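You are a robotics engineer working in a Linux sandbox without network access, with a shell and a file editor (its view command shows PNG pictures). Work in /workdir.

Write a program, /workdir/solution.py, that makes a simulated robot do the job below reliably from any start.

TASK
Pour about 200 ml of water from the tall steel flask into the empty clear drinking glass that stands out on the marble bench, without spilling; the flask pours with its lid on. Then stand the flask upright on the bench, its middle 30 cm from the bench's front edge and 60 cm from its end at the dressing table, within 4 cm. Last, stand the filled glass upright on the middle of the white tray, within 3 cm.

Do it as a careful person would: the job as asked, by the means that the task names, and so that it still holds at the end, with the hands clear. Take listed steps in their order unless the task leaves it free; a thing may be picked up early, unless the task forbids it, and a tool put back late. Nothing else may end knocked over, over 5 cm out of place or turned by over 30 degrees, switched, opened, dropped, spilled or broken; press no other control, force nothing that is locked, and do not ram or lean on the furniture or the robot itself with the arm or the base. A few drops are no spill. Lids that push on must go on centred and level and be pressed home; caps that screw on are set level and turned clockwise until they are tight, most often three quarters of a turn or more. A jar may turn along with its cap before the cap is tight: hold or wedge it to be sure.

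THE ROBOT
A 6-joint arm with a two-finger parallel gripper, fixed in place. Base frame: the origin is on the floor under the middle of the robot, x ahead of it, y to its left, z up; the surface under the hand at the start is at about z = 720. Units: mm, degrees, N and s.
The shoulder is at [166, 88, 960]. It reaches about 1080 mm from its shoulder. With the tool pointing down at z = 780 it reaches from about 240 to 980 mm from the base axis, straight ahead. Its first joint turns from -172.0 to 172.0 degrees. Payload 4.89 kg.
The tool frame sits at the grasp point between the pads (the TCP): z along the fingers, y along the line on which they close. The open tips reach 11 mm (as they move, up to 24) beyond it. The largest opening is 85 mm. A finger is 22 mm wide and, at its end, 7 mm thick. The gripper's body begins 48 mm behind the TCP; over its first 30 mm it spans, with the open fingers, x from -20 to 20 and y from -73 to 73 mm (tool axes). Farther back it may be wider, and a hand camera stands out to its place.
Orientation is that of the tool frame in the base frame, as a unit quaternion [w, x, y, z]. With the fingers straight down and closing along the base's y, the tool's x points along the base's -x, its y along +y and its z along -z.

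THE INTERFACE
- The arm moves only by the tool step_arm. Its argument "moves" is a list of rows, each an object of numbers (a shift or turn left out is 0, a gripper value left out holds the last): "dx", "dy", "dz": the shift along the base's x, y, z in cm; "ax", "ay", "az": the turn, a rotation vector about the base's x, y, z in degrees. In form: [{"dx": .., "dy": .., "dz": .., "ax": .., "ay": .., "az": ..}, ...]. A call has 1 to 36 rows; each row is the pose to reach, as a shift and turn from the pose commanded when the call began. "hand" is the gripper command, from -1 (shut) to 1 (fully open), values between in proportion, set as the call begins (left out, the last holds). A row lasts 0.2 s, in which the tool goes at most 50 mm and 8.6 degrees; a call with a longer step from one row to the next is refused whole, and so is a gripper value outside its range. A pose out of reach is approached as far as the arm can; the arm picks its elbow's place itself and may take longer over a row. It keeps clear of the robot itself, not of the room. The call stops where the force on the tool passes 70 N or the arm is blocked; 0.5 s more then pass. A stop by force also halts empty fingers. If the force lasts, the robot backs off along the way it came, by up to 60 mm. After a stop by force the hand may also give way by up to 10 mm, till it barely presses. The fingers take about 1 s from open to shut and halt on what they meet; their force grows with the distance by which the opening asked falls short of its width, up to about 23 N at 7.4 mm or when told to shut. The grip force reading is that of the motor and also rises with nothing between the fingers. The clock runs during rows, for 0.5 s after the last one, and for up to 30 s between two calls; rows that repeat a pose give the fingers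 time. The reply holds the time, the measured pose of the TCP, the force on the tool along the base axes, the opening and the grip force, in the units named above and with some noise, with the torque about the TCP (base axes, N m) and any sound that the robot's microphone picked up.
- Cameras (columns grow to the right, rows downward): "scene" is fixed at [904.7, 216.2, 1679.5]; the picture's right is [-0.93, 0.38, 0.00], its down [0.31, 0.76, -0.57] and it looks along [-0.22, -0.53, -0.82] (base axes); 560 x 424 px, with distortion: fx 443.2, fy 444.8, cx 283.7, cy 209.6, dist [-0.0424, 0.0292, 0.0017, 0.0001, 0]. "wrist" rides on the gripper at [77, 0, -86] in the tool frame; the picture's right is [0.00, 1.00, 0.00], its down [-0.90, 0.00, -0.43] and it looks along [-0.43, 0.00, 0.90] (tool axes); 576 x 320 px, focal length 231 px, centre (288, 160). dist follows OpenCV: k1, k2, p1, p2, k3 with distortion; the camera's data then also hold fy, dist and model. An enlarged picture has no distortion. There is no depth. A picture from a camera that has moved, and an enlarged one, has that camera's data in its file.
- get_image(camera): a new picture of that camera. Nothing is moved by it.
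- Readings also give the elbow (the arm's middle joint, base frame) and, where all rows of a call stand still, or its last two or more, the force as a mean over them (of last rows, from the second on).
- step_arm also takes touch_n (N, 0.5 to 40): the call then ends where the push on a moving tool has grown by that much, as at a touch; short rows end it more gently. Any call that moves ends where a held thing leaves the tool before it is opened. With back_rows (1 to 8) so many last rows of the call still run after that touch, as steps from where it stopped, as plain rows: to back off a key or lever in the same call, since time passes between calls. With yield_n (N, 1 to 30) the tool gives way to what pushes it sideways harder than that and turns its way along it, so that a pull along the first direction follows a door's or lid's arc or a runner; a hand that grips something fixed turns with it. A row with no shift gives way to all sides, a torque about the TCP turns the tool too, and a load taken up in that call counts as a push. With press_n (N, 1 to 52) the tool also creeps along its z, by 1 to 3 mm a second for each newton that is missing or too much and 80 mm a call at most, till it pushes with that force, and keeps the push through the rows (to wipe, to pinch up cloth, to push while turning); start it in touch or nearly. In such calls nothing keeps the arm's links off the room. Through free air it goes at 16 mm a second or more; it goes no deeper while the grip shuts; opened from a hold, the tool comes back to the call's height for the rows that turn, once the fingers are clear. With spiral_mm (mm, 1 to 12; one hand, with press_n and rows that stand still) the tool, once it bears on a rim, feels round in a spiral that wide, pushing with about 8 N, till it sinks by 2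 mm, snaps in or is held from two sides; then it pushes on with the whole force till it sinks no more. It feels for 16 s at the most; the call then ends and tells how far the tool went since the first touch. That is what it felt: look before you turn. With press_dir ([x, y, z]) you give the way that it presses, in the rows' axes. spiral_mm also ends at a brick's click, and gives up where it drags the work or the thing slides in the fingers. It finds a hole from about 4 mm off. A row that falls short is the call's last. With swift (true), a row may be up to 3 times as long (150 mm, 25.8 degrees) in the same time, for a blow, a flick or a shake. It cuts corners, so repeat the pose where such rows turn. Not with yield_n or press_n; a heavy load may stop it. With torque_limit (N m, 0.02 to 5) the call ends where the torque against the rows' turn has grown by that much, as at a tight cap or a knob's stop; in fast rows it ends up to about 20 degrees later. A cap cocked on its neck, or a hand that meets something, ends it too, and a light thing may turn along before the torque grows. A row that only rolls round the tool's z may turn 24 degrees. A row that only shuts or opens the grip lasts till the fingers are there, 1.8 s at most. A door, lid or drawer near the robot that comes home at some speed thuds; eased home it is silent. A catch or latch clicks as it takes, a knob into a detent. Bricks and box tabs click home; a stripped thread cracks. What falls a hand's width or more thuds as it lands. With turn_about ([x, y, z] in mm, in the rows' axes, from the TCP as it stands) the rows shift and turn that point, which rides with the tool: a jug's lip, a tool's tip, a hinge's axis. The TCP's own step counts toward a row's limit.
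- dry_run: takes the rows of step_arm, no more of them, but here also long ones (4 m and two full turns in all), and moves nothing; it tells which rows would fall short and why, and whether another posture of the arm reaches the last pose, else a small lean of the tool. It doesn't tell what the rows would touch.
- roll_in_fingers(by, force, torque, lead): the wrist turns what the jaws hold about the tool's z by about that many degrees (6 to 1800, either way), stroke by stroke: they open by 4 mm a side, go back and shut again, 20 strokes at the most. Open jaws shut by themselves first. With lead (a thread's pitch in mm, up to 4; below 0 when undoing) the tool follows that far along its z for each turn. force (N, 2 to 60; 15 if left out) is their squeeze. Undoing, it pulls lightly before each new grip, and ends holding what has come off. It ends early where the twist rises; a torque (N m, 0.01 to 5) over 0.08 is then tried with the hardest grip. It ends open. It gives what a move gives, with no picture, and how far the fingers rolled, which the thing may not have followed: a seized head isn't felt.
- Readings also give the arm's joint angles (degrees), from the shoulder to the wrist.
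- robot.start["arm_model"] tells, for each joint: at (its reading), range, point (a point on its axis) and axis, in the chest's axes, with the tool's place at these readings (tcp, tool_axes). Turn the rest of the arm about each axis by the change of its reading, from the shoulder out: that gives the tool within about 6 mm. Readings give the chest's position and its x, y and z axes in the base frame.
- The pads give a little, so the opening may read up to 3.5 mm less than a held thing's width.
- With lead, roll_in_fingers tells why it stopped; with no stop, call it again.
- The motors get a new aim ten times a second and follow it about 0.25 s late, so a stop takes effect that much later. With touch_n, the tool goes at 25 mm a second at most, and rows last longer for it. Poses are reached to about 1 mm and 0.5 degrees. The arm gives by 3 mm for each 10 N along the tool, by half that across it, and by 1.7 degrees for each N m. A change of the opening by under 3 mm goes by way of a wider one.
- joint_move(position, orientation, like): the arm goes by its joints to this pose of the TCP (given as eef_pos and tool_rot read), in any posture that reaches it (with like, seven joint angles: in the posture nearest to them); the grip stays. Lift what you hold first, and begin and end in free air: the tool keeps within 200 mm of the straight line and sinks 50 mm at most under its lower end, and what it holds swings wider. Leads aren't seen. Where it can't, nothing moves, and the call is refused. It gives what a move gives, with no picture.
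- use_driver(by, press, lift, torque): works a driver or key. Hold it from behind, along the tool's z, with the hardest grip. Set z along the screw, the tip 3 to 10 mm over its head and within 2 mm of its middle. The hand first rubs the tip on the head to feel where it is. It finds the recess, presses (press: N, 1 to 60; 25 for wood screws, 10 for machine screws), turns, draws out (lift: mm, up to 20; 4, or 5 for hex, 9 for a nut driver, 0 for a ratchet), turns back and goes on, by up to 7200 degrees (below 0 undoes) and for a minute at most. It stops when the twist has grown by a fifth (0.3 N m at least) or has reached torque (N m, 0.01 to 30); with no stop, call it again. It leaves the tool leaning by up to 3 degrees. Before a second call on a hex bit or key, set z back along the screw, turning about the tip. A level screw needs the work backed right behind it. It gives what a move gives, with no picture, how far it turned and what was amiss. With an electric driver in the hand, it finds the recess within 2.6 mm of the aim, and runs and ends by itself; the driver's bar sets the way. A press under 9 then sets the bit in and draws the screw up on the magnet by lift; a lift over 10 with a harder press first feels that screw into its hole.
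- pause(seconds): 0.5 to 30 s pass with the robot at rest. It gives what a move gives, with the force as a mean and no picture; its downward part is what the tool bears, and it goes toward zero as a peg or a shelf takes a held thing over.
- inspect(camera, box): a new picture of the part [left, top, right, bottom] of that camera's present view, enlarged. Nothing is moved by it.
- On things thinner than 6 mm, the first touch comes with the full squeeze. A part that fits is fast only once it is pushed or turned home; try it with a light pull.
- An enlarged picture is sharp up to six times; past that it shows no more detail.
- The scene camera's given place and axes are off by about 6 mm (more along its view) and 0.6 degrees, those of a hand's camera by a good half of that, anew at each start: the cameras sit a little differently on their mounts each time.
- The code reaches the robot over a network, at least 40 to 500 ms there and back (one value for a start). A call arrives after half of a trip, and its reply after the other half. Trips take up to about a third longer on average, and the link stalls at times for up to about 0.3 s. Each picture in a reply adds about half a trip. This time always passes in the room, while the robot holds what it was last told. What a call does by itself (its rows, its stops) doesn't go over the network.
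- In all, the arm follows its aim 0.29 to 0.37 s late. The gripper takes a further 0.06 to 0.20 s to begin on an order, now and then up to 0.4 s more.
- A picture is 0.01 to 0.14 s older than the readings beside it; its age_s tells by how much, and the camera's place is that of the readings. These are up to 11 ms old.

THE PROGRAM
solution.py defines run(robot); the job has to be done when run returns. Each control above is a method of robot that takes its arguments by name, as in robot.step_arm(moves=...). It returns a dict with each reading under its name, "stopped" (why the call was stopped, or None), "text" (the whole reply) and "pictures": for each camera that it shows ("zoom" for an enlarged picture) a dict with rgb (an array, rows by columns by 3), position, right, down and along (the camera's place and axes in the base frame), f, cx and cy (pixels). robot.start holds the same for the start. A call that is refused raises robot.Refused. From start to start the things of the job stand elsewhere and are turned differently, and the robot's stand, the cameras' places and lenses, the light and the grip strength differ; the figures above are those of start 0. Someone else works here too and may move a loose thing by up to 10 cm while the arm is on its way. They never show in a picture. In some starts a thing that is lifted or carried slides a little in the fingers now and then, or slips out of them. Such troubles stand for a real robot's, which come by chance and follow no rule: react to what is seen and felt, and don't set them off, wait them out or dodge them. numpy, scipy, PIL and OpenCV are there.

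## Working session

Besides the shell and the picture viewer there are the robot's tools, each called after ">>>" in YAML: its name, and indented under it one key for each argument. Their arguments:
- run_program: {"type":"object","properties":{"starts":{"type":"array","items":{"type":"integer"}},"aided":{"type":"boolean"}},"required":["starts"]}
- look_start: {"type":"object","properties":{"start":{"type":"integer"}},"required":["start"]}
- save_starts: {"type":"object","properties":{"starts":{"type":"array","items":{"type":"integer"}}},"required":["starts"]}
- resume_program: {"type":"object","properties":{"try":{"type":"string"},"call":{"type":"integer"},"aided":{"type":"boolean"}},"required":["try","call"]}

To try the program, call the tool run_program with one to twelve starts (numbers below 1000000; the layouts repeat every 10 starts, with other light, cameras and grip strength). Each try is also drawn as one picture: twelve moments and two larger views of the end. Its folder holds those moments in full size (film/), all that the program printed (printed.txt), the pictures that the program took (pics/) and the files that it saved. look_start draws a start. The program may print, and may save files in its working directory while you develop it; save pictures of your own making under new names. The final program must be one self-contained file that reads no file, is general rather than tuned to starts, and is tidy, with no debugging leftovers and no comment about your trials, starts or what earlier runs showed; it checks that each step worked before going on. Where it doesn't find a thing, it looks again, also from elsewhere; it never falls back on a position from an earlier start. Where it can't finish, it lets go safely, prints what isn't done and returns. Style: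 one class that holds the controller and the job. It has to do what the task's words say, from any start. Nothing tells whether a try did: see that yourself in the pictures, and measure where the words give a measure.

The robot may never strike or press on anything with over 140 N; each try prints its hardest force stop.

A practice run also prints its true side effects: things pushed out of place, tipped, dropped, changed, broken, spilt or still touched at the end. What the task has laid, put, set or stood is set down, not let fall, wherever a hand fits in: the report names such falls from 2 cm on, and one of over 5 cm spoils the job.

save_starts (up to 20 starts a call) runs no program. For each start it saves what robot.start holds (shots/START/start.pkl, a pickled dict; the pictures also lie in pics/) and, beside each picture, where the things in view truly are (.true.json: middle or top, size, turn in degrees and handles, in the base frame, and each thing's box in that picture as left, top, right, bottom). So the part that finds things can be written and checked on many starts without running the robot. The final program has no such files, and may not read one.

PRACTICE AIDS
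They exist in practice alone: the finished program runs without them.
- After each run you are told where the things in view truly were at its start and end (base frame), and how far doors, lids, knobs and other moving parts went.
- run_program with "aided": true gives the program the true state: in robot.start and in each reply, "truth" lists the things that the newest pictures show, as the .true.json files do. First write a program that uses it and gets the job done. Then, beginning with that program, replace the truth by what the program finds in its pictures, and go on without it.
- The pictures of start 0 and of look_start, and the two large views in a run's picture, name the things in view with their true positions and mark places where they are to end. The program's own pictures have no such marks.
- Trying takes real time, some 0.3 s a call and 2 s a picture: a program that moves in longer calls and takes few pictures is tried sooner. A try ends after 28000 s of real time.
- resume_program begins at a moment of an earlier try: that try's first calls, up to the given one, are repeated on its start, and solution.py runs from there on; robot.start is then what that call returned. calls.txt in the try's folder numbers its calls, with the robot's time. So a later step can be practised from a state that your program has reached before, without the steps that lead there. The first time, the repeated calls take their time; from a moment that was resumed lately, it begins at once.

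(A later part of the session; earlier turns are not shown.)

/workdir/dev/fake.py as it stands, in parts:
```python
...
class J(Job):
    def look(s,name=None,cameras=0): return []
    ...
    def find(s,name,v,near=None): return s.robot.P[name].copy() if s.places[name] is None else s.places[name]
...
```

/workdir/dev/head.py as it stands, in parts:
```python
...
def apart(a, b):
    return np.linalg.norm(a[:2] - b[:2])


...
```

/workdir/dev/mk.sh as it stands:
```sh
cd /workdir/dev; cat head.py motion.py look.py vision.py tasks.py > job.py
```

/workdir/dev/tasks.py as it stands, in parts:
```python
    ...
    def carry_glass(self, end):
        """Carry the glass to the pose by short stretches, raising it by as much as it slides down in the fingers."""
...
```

```bash
cd /workdir/dev; cat look.py vision.py; cat aided.py; cat truth.py; cat ../solution.py
```

```text
    # ------------------------------------------------------------------ looking

    def robot_spheres(self, camera, pose, load, side):
        """Centres and radii of the spheres that cover what of the robot and its load a camera can see."""
        held = np.vstack([self.load_spheres(load, side), self.hand_spheres(self.reply["grip_width"])])
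        if camera == "wrist":
            return self.carried(pose, held[:-3])[0], held[:-3, 3]
        _, arm, radii = self.arm_shape(pose)
        return np.vstack([arm[0], self.carried(pose, held)[0]]), np.r_[radii, held[:, 3]]

    @staticmethod
    def hidden(eye, points, centres, radii):
        """Which of the points lie behind one of the spheres."""
        rays, offsets = points - eye, centres - eye
        along = np.clip(unit(rays) @ offsets.T, 0.0, np.linalg.norm(rays, axis=-1, keepdims=True))
        return (np.sum(offsets ** 2, 1) - along ** 2 < radii ** 2).any(-1)

    def look(self, name=None, cameras=("wrist", "scene")):
        """New views; with a name, the scene is enlarged round where that thing was last seen."""
        views = []
        for camera in cameras:
            box = None
            if name and camera == "scene":
                reach = 250.0 if name == "tray" else 175.0
                middle = on_bench(self.places[name], max(HEIGHTS[name] - 60.0, 0.0))
                u, v = self.pixels(self.scene, middle)
                half = reach * self.scene["f"] / np.linalg.norm(middle - self.scene["position"])
                height, width = self.scene["rgb"].shape[:2]
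                box = np.clip([u - half, v - half, u + half, v + half], 0, [width, height] * 2)
                box = box.astype(int).tolist() if min(box[2:] - box[:2]) > 20 else None
            reply = self.robot.inspect(camera=camera, box=box) if box else self.robot.get_image(camera=camera)
            views.append(self.view_of(camera, reply["pictures"]["zoom" if box else camera]))
        return views

    def look_from(self, facing, stations, cameras):
        views = []
        for turn, reach, heading, pitch, roll in stations:
            pose = np.r_[bearing(facing + turn)[:2] * reach, SURVEY_Z, facing + turn + heading, pitch, roll]
            self.must_follow(pose, FREE)
            views += self.look(cameras=cameras)
        return views

    def survey(self):
        """Look over the bench from several sides, correct the cameras, find the bench and the things."""
        eye, along = np.array(self.scene["position"]), np.array(self.scene["along"])
        facing = heading_of(eye + along * (BENCH_Z - eye[2]) / along[2] + self.aim[0]) - 5.0
        rise = np.linspace(0.0, max(SURVEY_Z - self.aim[0][2], 0.0), 9)[1:]
        self.reply = self.robot.step_arm(moves=[{"dz": z / 10.0} for z in rise.tolist()], hand=1.0)
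        self.aim = self.aim[0] + rise[-1] * UP, self.aim[1]
        views = self.look_from(facing, STEEP_VIEWS, ("wrist",))
        self.level_wrist(facing)
        for aside in (0.0, 20.0, -20.0):
            fresh = self.look_from(facing + aside, SLANT_VIEWS, ("wrist", "scene"))
            views += fresh
            self.calibrate(views)
            self.bench = self.find_bench(views)
            if self.bench is not None:
                self.places = {name: self.find(name, fresh if aside else views) for name in self.places}
                if all(place is not None for place in self.places.values()):
                    return
        missing = [name for name, place in self.places.items() if place is None]
        raise RuntimeError(f"the {'bench' if self.bench is None else missing[0]} was not found")

    def still_there(self, name):
        """Look at a thing and correct its place. If it has been moved, find it anew and tell so."""
        old = self.places[name]
        new = self.find(name, self.look(name), old)
        if new is not None:
            self.places[name] = new
            if apart(new, old) < 20.0 and (name != "flask" or abs(wrap(new[2] - old[2])) < 12.0):
                return True
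        self.search(name)
        return False

    def search(self, name):
        """Find a thing by looking at it from two sides or more."""
        old = self.places[name]
        pitch, roll = self.pose[4:] if self.load else (25.0, 0.0)
        back = 340.0 if self.load else 180.0
        poses = [np.r_[on_bench(old, 470.0) - back * bearing(h), h, pitch, roll] for h in HEADINGS[::2]]
        poses = [pose for pose in poses if self.margin(pose, self.load) >= SAFE]
        views = []
        for count in range(5):
            poses.sort(key=lambda pose: abs(wrap(pose[3] - self.pose[3])))
            pose = next((pose for pose in poses if self.route(self.pose, pose, self.load)[0] >= SAFE), None)
            if pose is not None:
                poses = [other for other in poses if abs(wrap(other[3] - pose[3])) > 25.0]
                self.travel(pose)
            views = views[-4:] + self.look(name if count < 2 else None)
            new = self.find(name, views, old if count < 2 else None) if count else None
            if new is not None:
                self.places[name] = new
                return
        raise RuntimeError(f"the {name} was not found")

    @staticmethod
    def pixels(picture, points):
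        """Where points of the base frame lie in a picture."""
        rays = points - np.asarray(picture["position"])
        depth = np.maximum(rays @ picture["along"], 1.0)
        x, y = rays @ picture["right"] / depth, rays @ picture["down"] / depth
        if picture.get("dist") is not None:
            k1, k2, p1, p2, k3 = picture["dist"]
            r2 = np.minimum(x * x + y * y, 1.5)
            grow = 1 + r2 * (k1 + r2 * (k2 + r2 * k3))
            x, y = x * grow + 2 * p1 * x * y + p2 * (r2 + 2 * x * x), y * grow + p1 * (r2 + 2 * y * y) + 2 * p2 * x * y
        return np.stack([picture["f"] * x + picture["cx"], picture.get("fy", picture["f"]) * y + picture["cy"]], -1)

import sys,time,pickle; sys.path.insert(0,'/workdir/dev')
import numpy as np
from job import *
from truth import places_of
from base import flask_pose
np.set_printoptions(precision=1,suppress=True,linewidth=200)
def T_of(r):
    t=r.get('truth') or []
    if isinstance(t,dict): t=t['things']
    return {x['name']:x for x in t}
class Spy:
    def __init__(s,robot): s.r=robot; s.start=robot.start; s.Refused=robot.Refused; s.T=T_of(robot.start); s.n=0; s.fresh={}
    def __getattr__(s,name):
        f=getattr(s.r,name)
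        def g(**k):
            r=f(**k); s.n+=1
            assert s.n<450
            if r.get('pictures'): s.fresh=T_of(r); s.T.update(s.fresh)
            if name in('step_arm','pause','joint_move'):
                o={a:b for a,b in k.items() if a not in('moves','like','position','orientation')}
                print(f"#{s.n} t{r['t']:.0f} {name}",len(k.get('moves',[])) or '',o or '','p',r['eef_pos'],'F',r.get('mean force',r['contact_force']),'M',r['moment'],'w',r['grip_width'],'q5 %.0f q6 %.0f'%tuple(r['joint angles'][5:]),('STOP '+r['stopped'][:70]) if r['stopped'] else '',r.get('sound') or r.get('sounds') or '')
                s.text=r['text']; s.q=r['joint angles']
            return r
        return g
class Logged(Job):
    dump=None
    def look(s,name=None,cameras=('wrist','scene')):
        V=Job.look(s,name,cameras)
        for v in V: v['id']=s.robot.n
        if s.dump is not None:
            s.dump.append(dict(name=name,near=None if name is None else s.places[name].copy(),pose=s.pose.copy(),load=s.load,side=s.side,width=s.reply['grip_width'],measured=s.measured(),pics=s.raw[-len(cameras):],T=dict(s.robot.T),n=s.robot.n))
        T=s.robot.T
        if 'steel flask' in T:
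            f=T['steel flask']; msg=f"      look {name}: flask {places_of(T)['flask']} tilt {f['tilt']}"
            if s.load=='flask' and 'flask lid' in T:
                o,R=flask_pose(T); tip=o+R@[-75,0,291]; p,Rt=s.measured(); g=np.array(T['drinking glass']['centre'])
                d=tip-g-[0,0,66]; msg+=f" real tilt {np.degrees(np.arccos(R[2,2])):.1f} cmd {90-abs(s.pose[5]):.1f} tip(tool) {Rt.inv().apply(tip-p)} tip-rim: along {d@bearing(s.pose[3]+90*s.side):.1f} side {d@bearing(s.pose[3]):.1f} up {d[2]:.1f} poured {s.poured:.0f}"
            g=T.get('drinking glass',{}); print(msg,'glass',g.get('centre'),g.get('tilt'))
        return V
    def follow(s,poses,speed,**k):
        ok=Job.follow(s,poses,speed,**k)
        if not ok and not s.reply['stopped']: print('SHORT of',np.atleast_2d(poses)[-1],'model',s.arm_shape(np.atleast_2d(poses)[-1])[0],'real',s.robot.q,s.robot.text[:600])
        return ok
    def view_of(s,camera,picture):
        s.raw=getattr(s,'raw',[])[-1:]+[(camera,picture)]
        return s.make_view(camera,picture)
    def make_view(s,camera,picture): return Job.view_of(s,camera,picture)
for n in 'plan_hook plan_pour plan_stand plan_serve plan_push take set_down carry_glass bring_glass search still_there glass_stays felt_lip'.split():
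    def mk(n,f):
        def g(s,*a,**k):
            plan=n.startswith('plan'); d=getattr(s,'depth',0); s.depth=d+plan
            if n in('take','set_down','search'): print('>>',n,a[:1])
            try: r=f(s,*a,**k)
            finally: s.depth=d
            if d==0 and (n!='plan_serve' or s.load): print('<<',n,r)
            return r
        return g
    setattr(Logged,n,mk(n,getattr(Job,n)))
class Aided(Logged):
    def make_view(s,camera,picture): return {}
    def calibrate(s,v): pass
    def find_bench(s,v): return places_of(s.robot.T)['bench']
    def find(s,name,v,near=None): return places_of(s.robot.T)[name]
def go(cls,robot):
    j=cls(Spy(robot)); j.dump=[]
    try: j.run()
    finally: pickle.dump(dict(start=robot.start,looks=j.dump),open('dump.pkl','wb'))
import numpy as np
from base import hd, axis_of, bench_of
def places_of(T):
    out={}
    if 'steel flask' in T:
        c,u=axis_of(T); out['flask']=np.r_[c[:2],T['steel flask']['yaw']]
    if 'drinking glass' in T: out['glass']=np.r_[T['drinking glass']['centre'][:2],0.]
    if 'white tray' in T:
        t=T['white tray']; out['tray']=np.r_[t['centre'][:2],t['yaw']+(90 if t['size'][0]<t['size'][1] else 0)]
    if 'marble bench' in T:
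        o,x,y=bench_of(T); out['bench']=np.r_[o[:2],T['marble bench']['yaw']]
    return out
import sys; sys.path.insert(0,'/workdir/dev')
import aided
def run(robot): aided.go(aided.Aided,robot)
```

```bash
cd /workdir/dev; cat tasks.py
```

```text
    # ------------------------------------------------------------------ taking up and setting down

    def grip_margin(self, pose, name, place, side=None):
        """The room for reaching in to a thing at that place and lifting it, or for the reverse."""
        room = self.margin(self.between(shifted(pose, -STAND_OFF), pose), spare=name, **{name: place})
        return room if room < 0 else min(room, self.margin(self.between(pose, shifted(pose, up=LIFT)), name, side))

    def take_margin(self, pose, name, place, side=None):
        room = self.grip_margin(pose, name, place, side)
        return room if room < 0 else min(room, self.route(self.pose, shifted(pose, -STAND_OFF), **{name: place})[0])

    def put_margin(self, start, pose, name, place, side=None):
        room = self.grip_margin(pose, name, place, side)
        if room < 0:
            return room
        back = shifted(pose, -STAND_OFF)
        return min(room, self.route(shifted(start, up=LIFT), shifted(pose, up=LIFT), name, side)[0],
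                   self.route(back, back, **{name: place})[0])

    def take(self, name, grip_pose, openings, widths, least_weight):
        """Reach in, grip and lift a thing. False, with the hand clear again, if that did not work."""
        self.set_hand(openings[0])
        if not self.travel(shifted(grip_pose(), -STAND_OFF), watch=name):
            return False
        self.must_follow(shifted(grip_pose(), -0.65 * STAND_OFF), NEAR)
        if not self.still_there(name):
            return False
        pose = grip_pose()
        self.must_follow(shifted(pose, -0.65 * STAND_OFF), NEAR)
        if self.follow(pose, GENTLE, touch_n=2.0) and widths[0] < self.set_hand(openings[1]) < widths[1]:
            self.load, self.taken_at, self.held_width = name, pose, self.reply["grip_width"]
            self.follow(shifted(pose, up=LIFT), GENTLE)
            self.held_weight = self.weigh(2.0)
            if self.held_weight > least_weight and abs(self.reply["grip_width"] - self.held_width) < 2.5:
                return True
            self.set_down()
        else:
            self.let_go(openings[0])
        self.search(name)
        return False

    def set_down(self):
        """Lower the load until it stands, and let go of it."""
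        weight = self.weigh(1.0)
        if weight > 1.0:
            self.follow(np.r_[self.pose[:2], self.taken_at[2] - 8.0, self.pose[3:]], CREEP, touch_n=0.6 * weight)
            for _ in range(8):
                if self.weigh(1.0) < 0.4 * weight:
                    break
                self.follow(shifted(self.pose, up=-1.0), NEAR)
        self.let_go(55.0 if self.load == "flask" else 85.0)

    def let_go(self, opening):
        """Open the grip and draw back, first giving way to a handle that leans on the fingers."""
        self.set_hand(opening)
        self.load = None
        across, ahead = turn_of(self.pose).apply([(1, 0, 0), (0, 0, 1)])
        clear, way = self.pose[:3] @ ahead - STAND_OFF, 0.0
        for _ in range(30):
            push = self.feel(1.0) @ across
            if abs(push) > 0.7 or way:
                step, way = np.sign(push if abs(push) > 0.7 else way), np.sign(push) * (abs(push) > 0.7)
                self.follow(self.pose + np.r_[2.0 * step * across, 0.0, 0.0, 0.0], NEAR)
            elif self.follow(shifted(self.pose, clear - self.pose[:3] @ ahead), GENTLE, touch_n=1.5):
                return
        raise RuntimeError("the fingers do not come free")

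    # ------------------------------------------------------------------ the flask

    @staticmethod
    def loop_pose(flask, side):
        """The pose with both fingers through the handle's loop."""
        heading = flask[2] + 90.0 * side
        place = on_bench(flask, LOOP_UP) + LOOP_OUT * bearing(flask[2]) + LOOP_DEPTH * bearing(heading)
        return np.r_[place, heading, 0.0, 90.0 * side]

    @staticmethod
    def push_poses(flask, turn, part, skew):
        """Poses in which the shut fingertips come up to the handle or the spout and push it round."""
        offset, out, up, half_width, stroke, walk = part
        way = np.sign(turn)
        angles = np.linspace(0.0, min(abs(turn), stroke), 12)
        radial, forward = (bearing(flask[2] + offset + way * (angles + a)) for a in (0.0, 90.0))
        walked = np.cumsum(walk[0] * radial + walk[1] * forward, 0) * np.radians(angles[1])
        tips = on_bench(flask, up) + walked - walked[0] + out * radial - half_width * forward
        headings = heading_of(forward) + way * skew
        return np.c_[tips - 24.0 * bearing(headings), headings, 0 * angles, 0 * angles + 90.0 * way]

    def plan_push(self, turn):
        """The margin, the part and the skew of the best stroke that turns the flask that way."""
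        plans = []
        for part, skew in itertools.product(PUSH_PARTS, (20.0, 10.0, 30.0, 40.0)):
            poses = self.push_poses(self.places["flask"], turn, part, skew)
            plans.append((min(self.margin(poses, spare="flask"),
                              self.route(self.pose, shifted(poses[0], -STAND_OFF))[0]), part, skew))
        return max(plans, key=lambda plan: min(plan[0], 2 * SAFE))

    def turn_flask(self, turn):
        _, part, skew = self.plan_push(turn)
        self.set_hand(0.0)
        if self.travel(shifted(self.push_poses(self.places["flask"], turn, part, skew)[0], -STAND_OFF), "flask"):
            poses = self.push_poses(self.places["flask"], turn, part, skew)
            self.must_follow(shifted(poses[0], -0.6 * STAND_OFF), NEAR)
            self.follow(poses, GENTLE, touch_n=12.0)
            self.must_follow(shifted(self.pose, -0.8 * STAND_OFF), NEAR)
            self.places["flask"] = self.places["flask"] + (0.0, 0.0, wrap(self.pose[3] - poses[0, 3]))
            self.set_hand(85.0)
            self.search("flask")

    def plan_hook(self, to_pour):
        """The side from which to take the flask, and by how much it has to be turned first."""
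        plans = []
        for turn, side in itertools.product(sorted(range(-150, 151, 10), key=abs), (1, -1)):
            cost = 20.0 + 0.5 * abs(turn) if turn else 0.0
            if plans and max(plans)[0] >= 2 * SAFE - cost:
                break
            place = self.places["flask"] + (0.0, 0.0, turn)
            pose = self.loop_pose(place, side)
            room = self.take_margin(pose, "flask", place, side)
            if room >= SAFE and turn:
                room = min(room, 2 * self.plan_push(turn)[0])
            if room >= SAFE:
                room = min(room, 2 * SAFE, 2 * self.plan_stand(pose, side)[0])
            if room >= SAFE and (not to_pour or self.plan_pour(pose, side)[0] >= SAFE):
                plans.append((room - cost, side, turn))
        if not plans:
            raise RuntimeError("the flask's handle cannot be reached")
        return max(plans)[1:]

    def take_flask(self, to_pour):
        for _ in range(10):
            self.side, turn = self.plan_hook(to_pour)
            if turn:
                self.turn_flask(turn + np.sign(turn) * 5.0)
            elif self.take("flask", lambda: self.loop_pose(self.places["flask"], self.side),
                           (55.0, 85.0), (68.0, 82.0), 6.0):
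                return
        raise RuntimeError("the flask could not be taken")

    def flask_goal(self):
        along, inward = bearing(self.bench[2] + np.array([0, 90]))[:, :2]
        return self.bench[:2] + FLASK_PLACE[0] * along + FLASK_PLACE[1] * inward

    def plan_stand(self, start, side):
        """The margin and the place for the flask at its goal, best with the handle away from the glass."""
        goal, plans = self.flask_goal(), []
        away = unit(goal - self.places["glass"][:2])
        for give in (0.0, 22.0):
            for heading in HEADINGS[::2]:
                handle = bearing(heading)[:2]
                place = np.r_[goal + give * away - FLASK_MIDDLE_OUT * handle, heading]
                room = self.put_margin(start, self.loop_pose(place, side), "flask", place, side)
                plans.append((room + 4.0 * handle @ away, room, place))
            best = max(plans, key=lambda plan: plan[0])
            if best[1] >= SAFE:
                break
        return best[1:]

    def stand_flask(self):
        """Stand the flask at its goal, and see that it is there."""
        for _ in range(4):
            if self.load == "flask":
                place = self.plan_stand(self.pose, self.side)[1]
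                self.travel(shifted(self.loop_pose(place, self.side), up=LIFT))
                self.places["flask"] = place
                self.set_down()
            self.still_there("flask")
            place = self.places["flask"]
            if apart(place[:2] + FLASK_MIDDLE_OUT * bearing(place[2])[:2], self.flask_goal()) < 28.0:
                return
            self.take_flask(to_pour=False)
        raise RuntimeError("the flask does not stay at its place")

    # ------------------------------------------------------------------ pouring

    def pour_poses(self, heading, side, tilts, lip=None):
        """Poses that keep the lip (tool frame) over the glass, and bring it down as the flask tilts."""
        lip = (-LIP_FROM_TCP[0], -side * LIP_FROM_TCP[1], -14.0) if lip is None else lip
        tilts = np.atleast_1d(tilts)
        poses = np.zeros((len(tilts), 6)) + (0.0, 0.0, 0.0, heading, 0.0, 0.0)
        poses[:, 5] = side * (90.0 - tilts)
        heights = GLASS_HEIGHT + np.interp(tilts, (0, 66, 70), (325, 40, 22))
        poses[:, :3] = (on_bench(self.places["glass"]) - 8.0 * bearing(heading + 90.0 * side)
                        + heights[:, None] * UP - turn_of(poses).apply(lip))
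        return poses

    def rim_in_sight(self, pose, side):
        """The share of the glass's rim that the scene camera sees past the arm and the flask."""
        rim = on_bench(self.places["glass"], GLASS_HEIGHT) + GLASS_RADIUS * bearing(HEADINGS)
        spheres = self.robot_spheres("scene", pose, "flask", side)
        return 1.0 - self.hidden(np.array(self.scene["position"]), rim, *spheres).mean()

    def plan_pour(self, start, side):
        """The worth and the heading of the best pour: with room, and the glass in the scene camera's sight."""
        plans = [(-np.inf, 0.0)]
        for heading in HEADINGS:
            poses = self.pour_poses(heading, side, np.linspace(0.0, 88.0, 12))
            room = self.margin(poses, "flask", side, spare="glass")
            if room > 0:
                room = min(room, self.route(start, poses[0], "flask", side)[0])
                sight = self.rim_in_sight(poses[0], side) + 2 * self.rim_in_sight(poses[9], side)
                plans.append((room + 20.0 * sight * (room >= SAFE), heading))
        return max(plans)

    def felt_lip(self):
        """The lip in the commanded tool frame, from how the hand sags and where the load's weight acts."""
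        place, turn = self.measured()
        force, moment = (np.array(self.reply[key]) for key in ("contact_force", "moment"))
        lever = 1000.0 * np.cross(force, moment) / (force @ force)
        depth = np.clip(lever @ turn.apply(UP) - 7.0, -32.0, 2.0)
        lip = place + turn.apply((-LIP_FROM_TCP[0], -self.side * LIP_FROM_TCP[1], depth))
        return self.aim[1].inv().apply(lip - self.aim[0])

    def pour(self):
        for _ in range(6):
            if self.load != "flask":
                self.take_flask(to_pour=True)
            worth, heading = self.plan_pour(self.pose, self.side)
            if worth < SAFE / 3:
                raise RuntimeError("there is no room to pour")
            self.travel(self.pour_poses(heading, self.side, 0.0)[0])
            if not self.glass_stays():
                self.search("glass")
                continue
            try:
                self.must_follow(self.pour_poses(heading, self.side, np.linspace(0.0, DRY_TILT, 13)), (12.0, 2.0))
                done = self.run_water(heading)
            finally:
                tilts = np.linspace(90.0 - abs(self.pose[5]), 0.0, 13)
                self.must_follow(self.pose + self.pour_poses(heading, self.side, tilts)
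                                 - self.pour_poses(heading, self.side, tilts[0]), (12.0, 2.0))
            if done:
                return
            self.search("glass")
        raise RuntimeError("the glass does not stay under the spout")

    def glass_stays(self):
        """Whether the glass is still under the spout, as far as the scene camera can see it."""
        old = self.places["glass"]
        new = self.find("glass", self.look("glass", ("scene",)), old)
        if new is None:
            return self.rim_in_sight(self.pose, self.side) < 0.5
        self.places["glass"] = new if apart(new, old) > 6.0 else old
        return apart(new, old) < 10.0

    def run_water(self, heading):
        """Tilt on by small steps until the flask has lost the water's weight. False if the glass moves."""
        def tilt_to(tilt, speed):
            tilts = np.linspace(90.0 - abs(self.pose[5]), tilt, 5)[1:]
            self.must_follow(self.pour_poses(heading, self.side, tilts, lip), speed)

        def weigh_poured(seconds):
            self.weigh(3.0)
            self.poured = (self.full_weight - self.weigh(seconds)) * ML_PER_NEWTON

        self.weigh(3.0)
        weight, lip = self.weigh(20.0), self.felt_lip()
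        self.full_weight = self.full_weight or weight
        tilt = max(np.degrees(np.arctan(3.13 + 0.26 * (17.7 - weight))) - 2.0, DRY_TILT)
        for _ in range(4):
            while self.poured < POUR_ML - 10.0:
                if tilt > 92.0:
                    raise RuntimeError(f"the flask gave only {self.poured:.0f} ml")
                lip = 0.6 * lip + 0.4 * self.felt_lip()
                if not self.glass_stays():
                    return False
                tilt_to(tilt, (3.0, 0.5))
                weigh_poured(5.0)
                tilt += np.clip((POUR_ML - self.poured) / ML_PER_DEGREE, 0.15, 1.0)
            tilt_to(DRY_TILT, (5.0, 1.0))
            weigh_poured(20.0)
            if self.poured > POUR_ML - 15.0:
                break
        return True

    # ------------------------------------------------------------------ the glass

    @staticmethod
    def glass_pose(place, heading, pitch, height):
        return np.r_[on_bench(place, height), heading, pitch, 0.0]

    def plan_serve(self, start):
        """The margin and the pose for setting the glass, gripped as in start, on the tray's middle."""
        tray, plans = self.places["tray"], []
        for heading in HEADINGS:
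            pose = self.glass_pose(tray, heading, start[4], start[2] - BENCH_Z + TRAY_FLOOR)
            room = self.put_margin(start, pose, "glass", tray)
            plans.append((room - 0.03 * abs(wrap(heading - start[3])), room, pose))
        return max(plans, key=lambda plan: plan[0])[1:]

    def take_glass(self):
        for _ in range(6):
            self.still_there("tray")
            plans = []
            for grip in GLASS_GRIPS:
                poses = [self.glass_pose(self.places["glass"], heading, *grip) for heading in HEADINGS]
                takes = [(self.take_margin(pose, "glass", self.places["glass"]), pose) for pose in poses]
                outward = heading_of(self.places["tray"])
                takes.sort(key=lambda take: 0.03 * abs(wrap(take[1][3] - outward)) - take[0])
                plans += [(min(room, self.plan_serve(pose)[0]), pose[3], *grip) for room, pose in takes[:6:2]]
                room, *grip = max(plans, key=lambda plan: plan[0])
                if room >= SAFE:
                    break
            if room < SAFE / 3:
                raise RuntimeError("there is no room to carry the glass to the tray")
            if self.take("glass", lambda: self.glass_pose(self.places["glass"], *grip), (85.0, 0.0), (58.0, 76.0), 1.2):
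                return
        raise RuntimeError("the glass could not be taken")

    def carry_glass(self, end):
        """Carry the glass to the pose by short stretches, raising it by as much as it slides down in the fingers."""
        room, legs = self.route(self.pose, end, "glass")
        if room < SAFE / 3:
            raise RuntimeError("there is no free way for the glass")
        path = np.vstack(legs)
        stretch = np.cumsum(np.linalg.norm(np.diff(path, axis=0), axis=1)) // 20.0
        raised = 0.0
        for pose in path[1:][np.r_[np.diff(stretch) > 0, True]]:
            for _ in range(6):
                arrived = self.follow(shifted(pose, up=raised), (5.0, 1.5), touch_n=2.0)
                wider = self.reply["grip_width"] - self.held_width
                if wider < -8.0:
                    return False
                if wider > 0.45 or not arrived and abs(self.weigh(1.0) - self.held_weight) > 1.5:
                    slid = np.clip(wider / GLASS_TAPER, 8.0, LIFT)
                    self.held_width, raised = self.reply["grip_width"], raised + slid
                    self.follow(shifted(self.pose, up=slid), GENTLE)
                elif arrived:
                    break
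            else:
                raise RuntimeError("the glass meets something on its way")
        return True

    def bring_glass(self):
        """Carry the glass over the tray's middle. False if it slips out on the way."""
        for _ in range(5):
            pose = self.plan_serve(self.taken_at)[1]
            if not self.carry_glass(np.r_[pose[:2], self.pose[2], pose[3:]]):
                return False
            self.places["tray"] = self.find("tray", self.look("tray"), self.places["tray"])
            if self.places["tray"] is None:
                self.places["tray"] = pose[:3]
                self.carry_glass(np.r_[self.taken_at[:2], self.pose[2], self.taken_at[3:]])
                return False
            if apart(self.places["tray"], pose) < 6.0:
                return True
        raise RuntimeError("the tray does not stay in its place")

    def serve_glass(self):
        """Stand the glass on the middle of the tray, and see that it is there."""
        for _ in range(4):
            self.take_glass()
            self.bring_glass()
            self.places["glass"] = np.r_[self.pose[:2], 0.0]
            self.set_down()
            self.search("glass")
            self.still_there("tray")
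            if apart(self.places["glass"], self.places["tray"]) < 18.0:
                return
        raise RuntimeError("the glass does not stay on the middle of the tray")

    # ------------------------------------------------------------------ the job

    def clear_away(self):
        """Put back what the hand still holds, and lift the hand clear."""
        if self.load:
            self.travel(shifted(self.taken_at, up=LIFT))
            self.set_down()
        if self.pose is not None and self.pose[2] < TRAVEL_Z:
            self.must_follow(np.r_[self.pose[:2], TRAVEL_Z, self.pose[3:]], FREE)

    def run(self):
        steps = [("finding the things", self.survey), ("pouring the water", self.pour),
                 ("standing the flask at its place", self.stand_flask),
                 ("standing the glass on the tray", self.serve_glass),
                 ("checking the flask's place", self.stand_flask)]
        try:
            while steps:
                steps[0][1]()
                steps.pop(0)
            print(f"Done: {self.poured:.0f} ml poured, the flask at its place, the glass on the tray.")
        except (RuntimeError, self.robot.Refused) as trouble:
            print(f"Stopped, because {trouble}. Not done: {', '.join(text for text, _ in steps)}.")
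        try:
            self.clear_away()
        except (RuntimeError, self.robot.Refused) as trouble:
            print(f"The hand is not clear, because {trouble}.")


def run(robot):
    Job(robot).run()
```

```bash
cd /workdir/dev; python - <<'E'
s=open('tasks.py').read()
old=s[s.index('            self.places["tray"] = self.find("tray", self.look("tray"), self.places["tray"])'):s.index('            if apart(self.places["tray"], pose) < 6.0:')]
new='''            tray = self.find("tray", self.look("tray"), self.places["tray"])
            if tray is None:
                self.carry_glass(np.r_[self.taken_at[:2], self.pose[2], self.taken_at[3:]])
                return False
            self.places["tray"] = tray
'''
s=s.replace(old,new)
open('tasks.py','w').write(s)
E
sh mk.sh; python fake.py 0 1 | tail -5
```

```text
    plan_pour 0.2s [84.0, 100.0]
    plan_stand 0.2s [45.0, [514.0, -499.0, 140.0]]
    plan_serve 0.1s [45.0, [879.0, -300.0, 788.0, 340.0, 15.0, 0.0]]
Done: 192 ml poured, the flask at its place, the glass on the tray.
    sim 326 s, 111 calls, cpu 2.1
```

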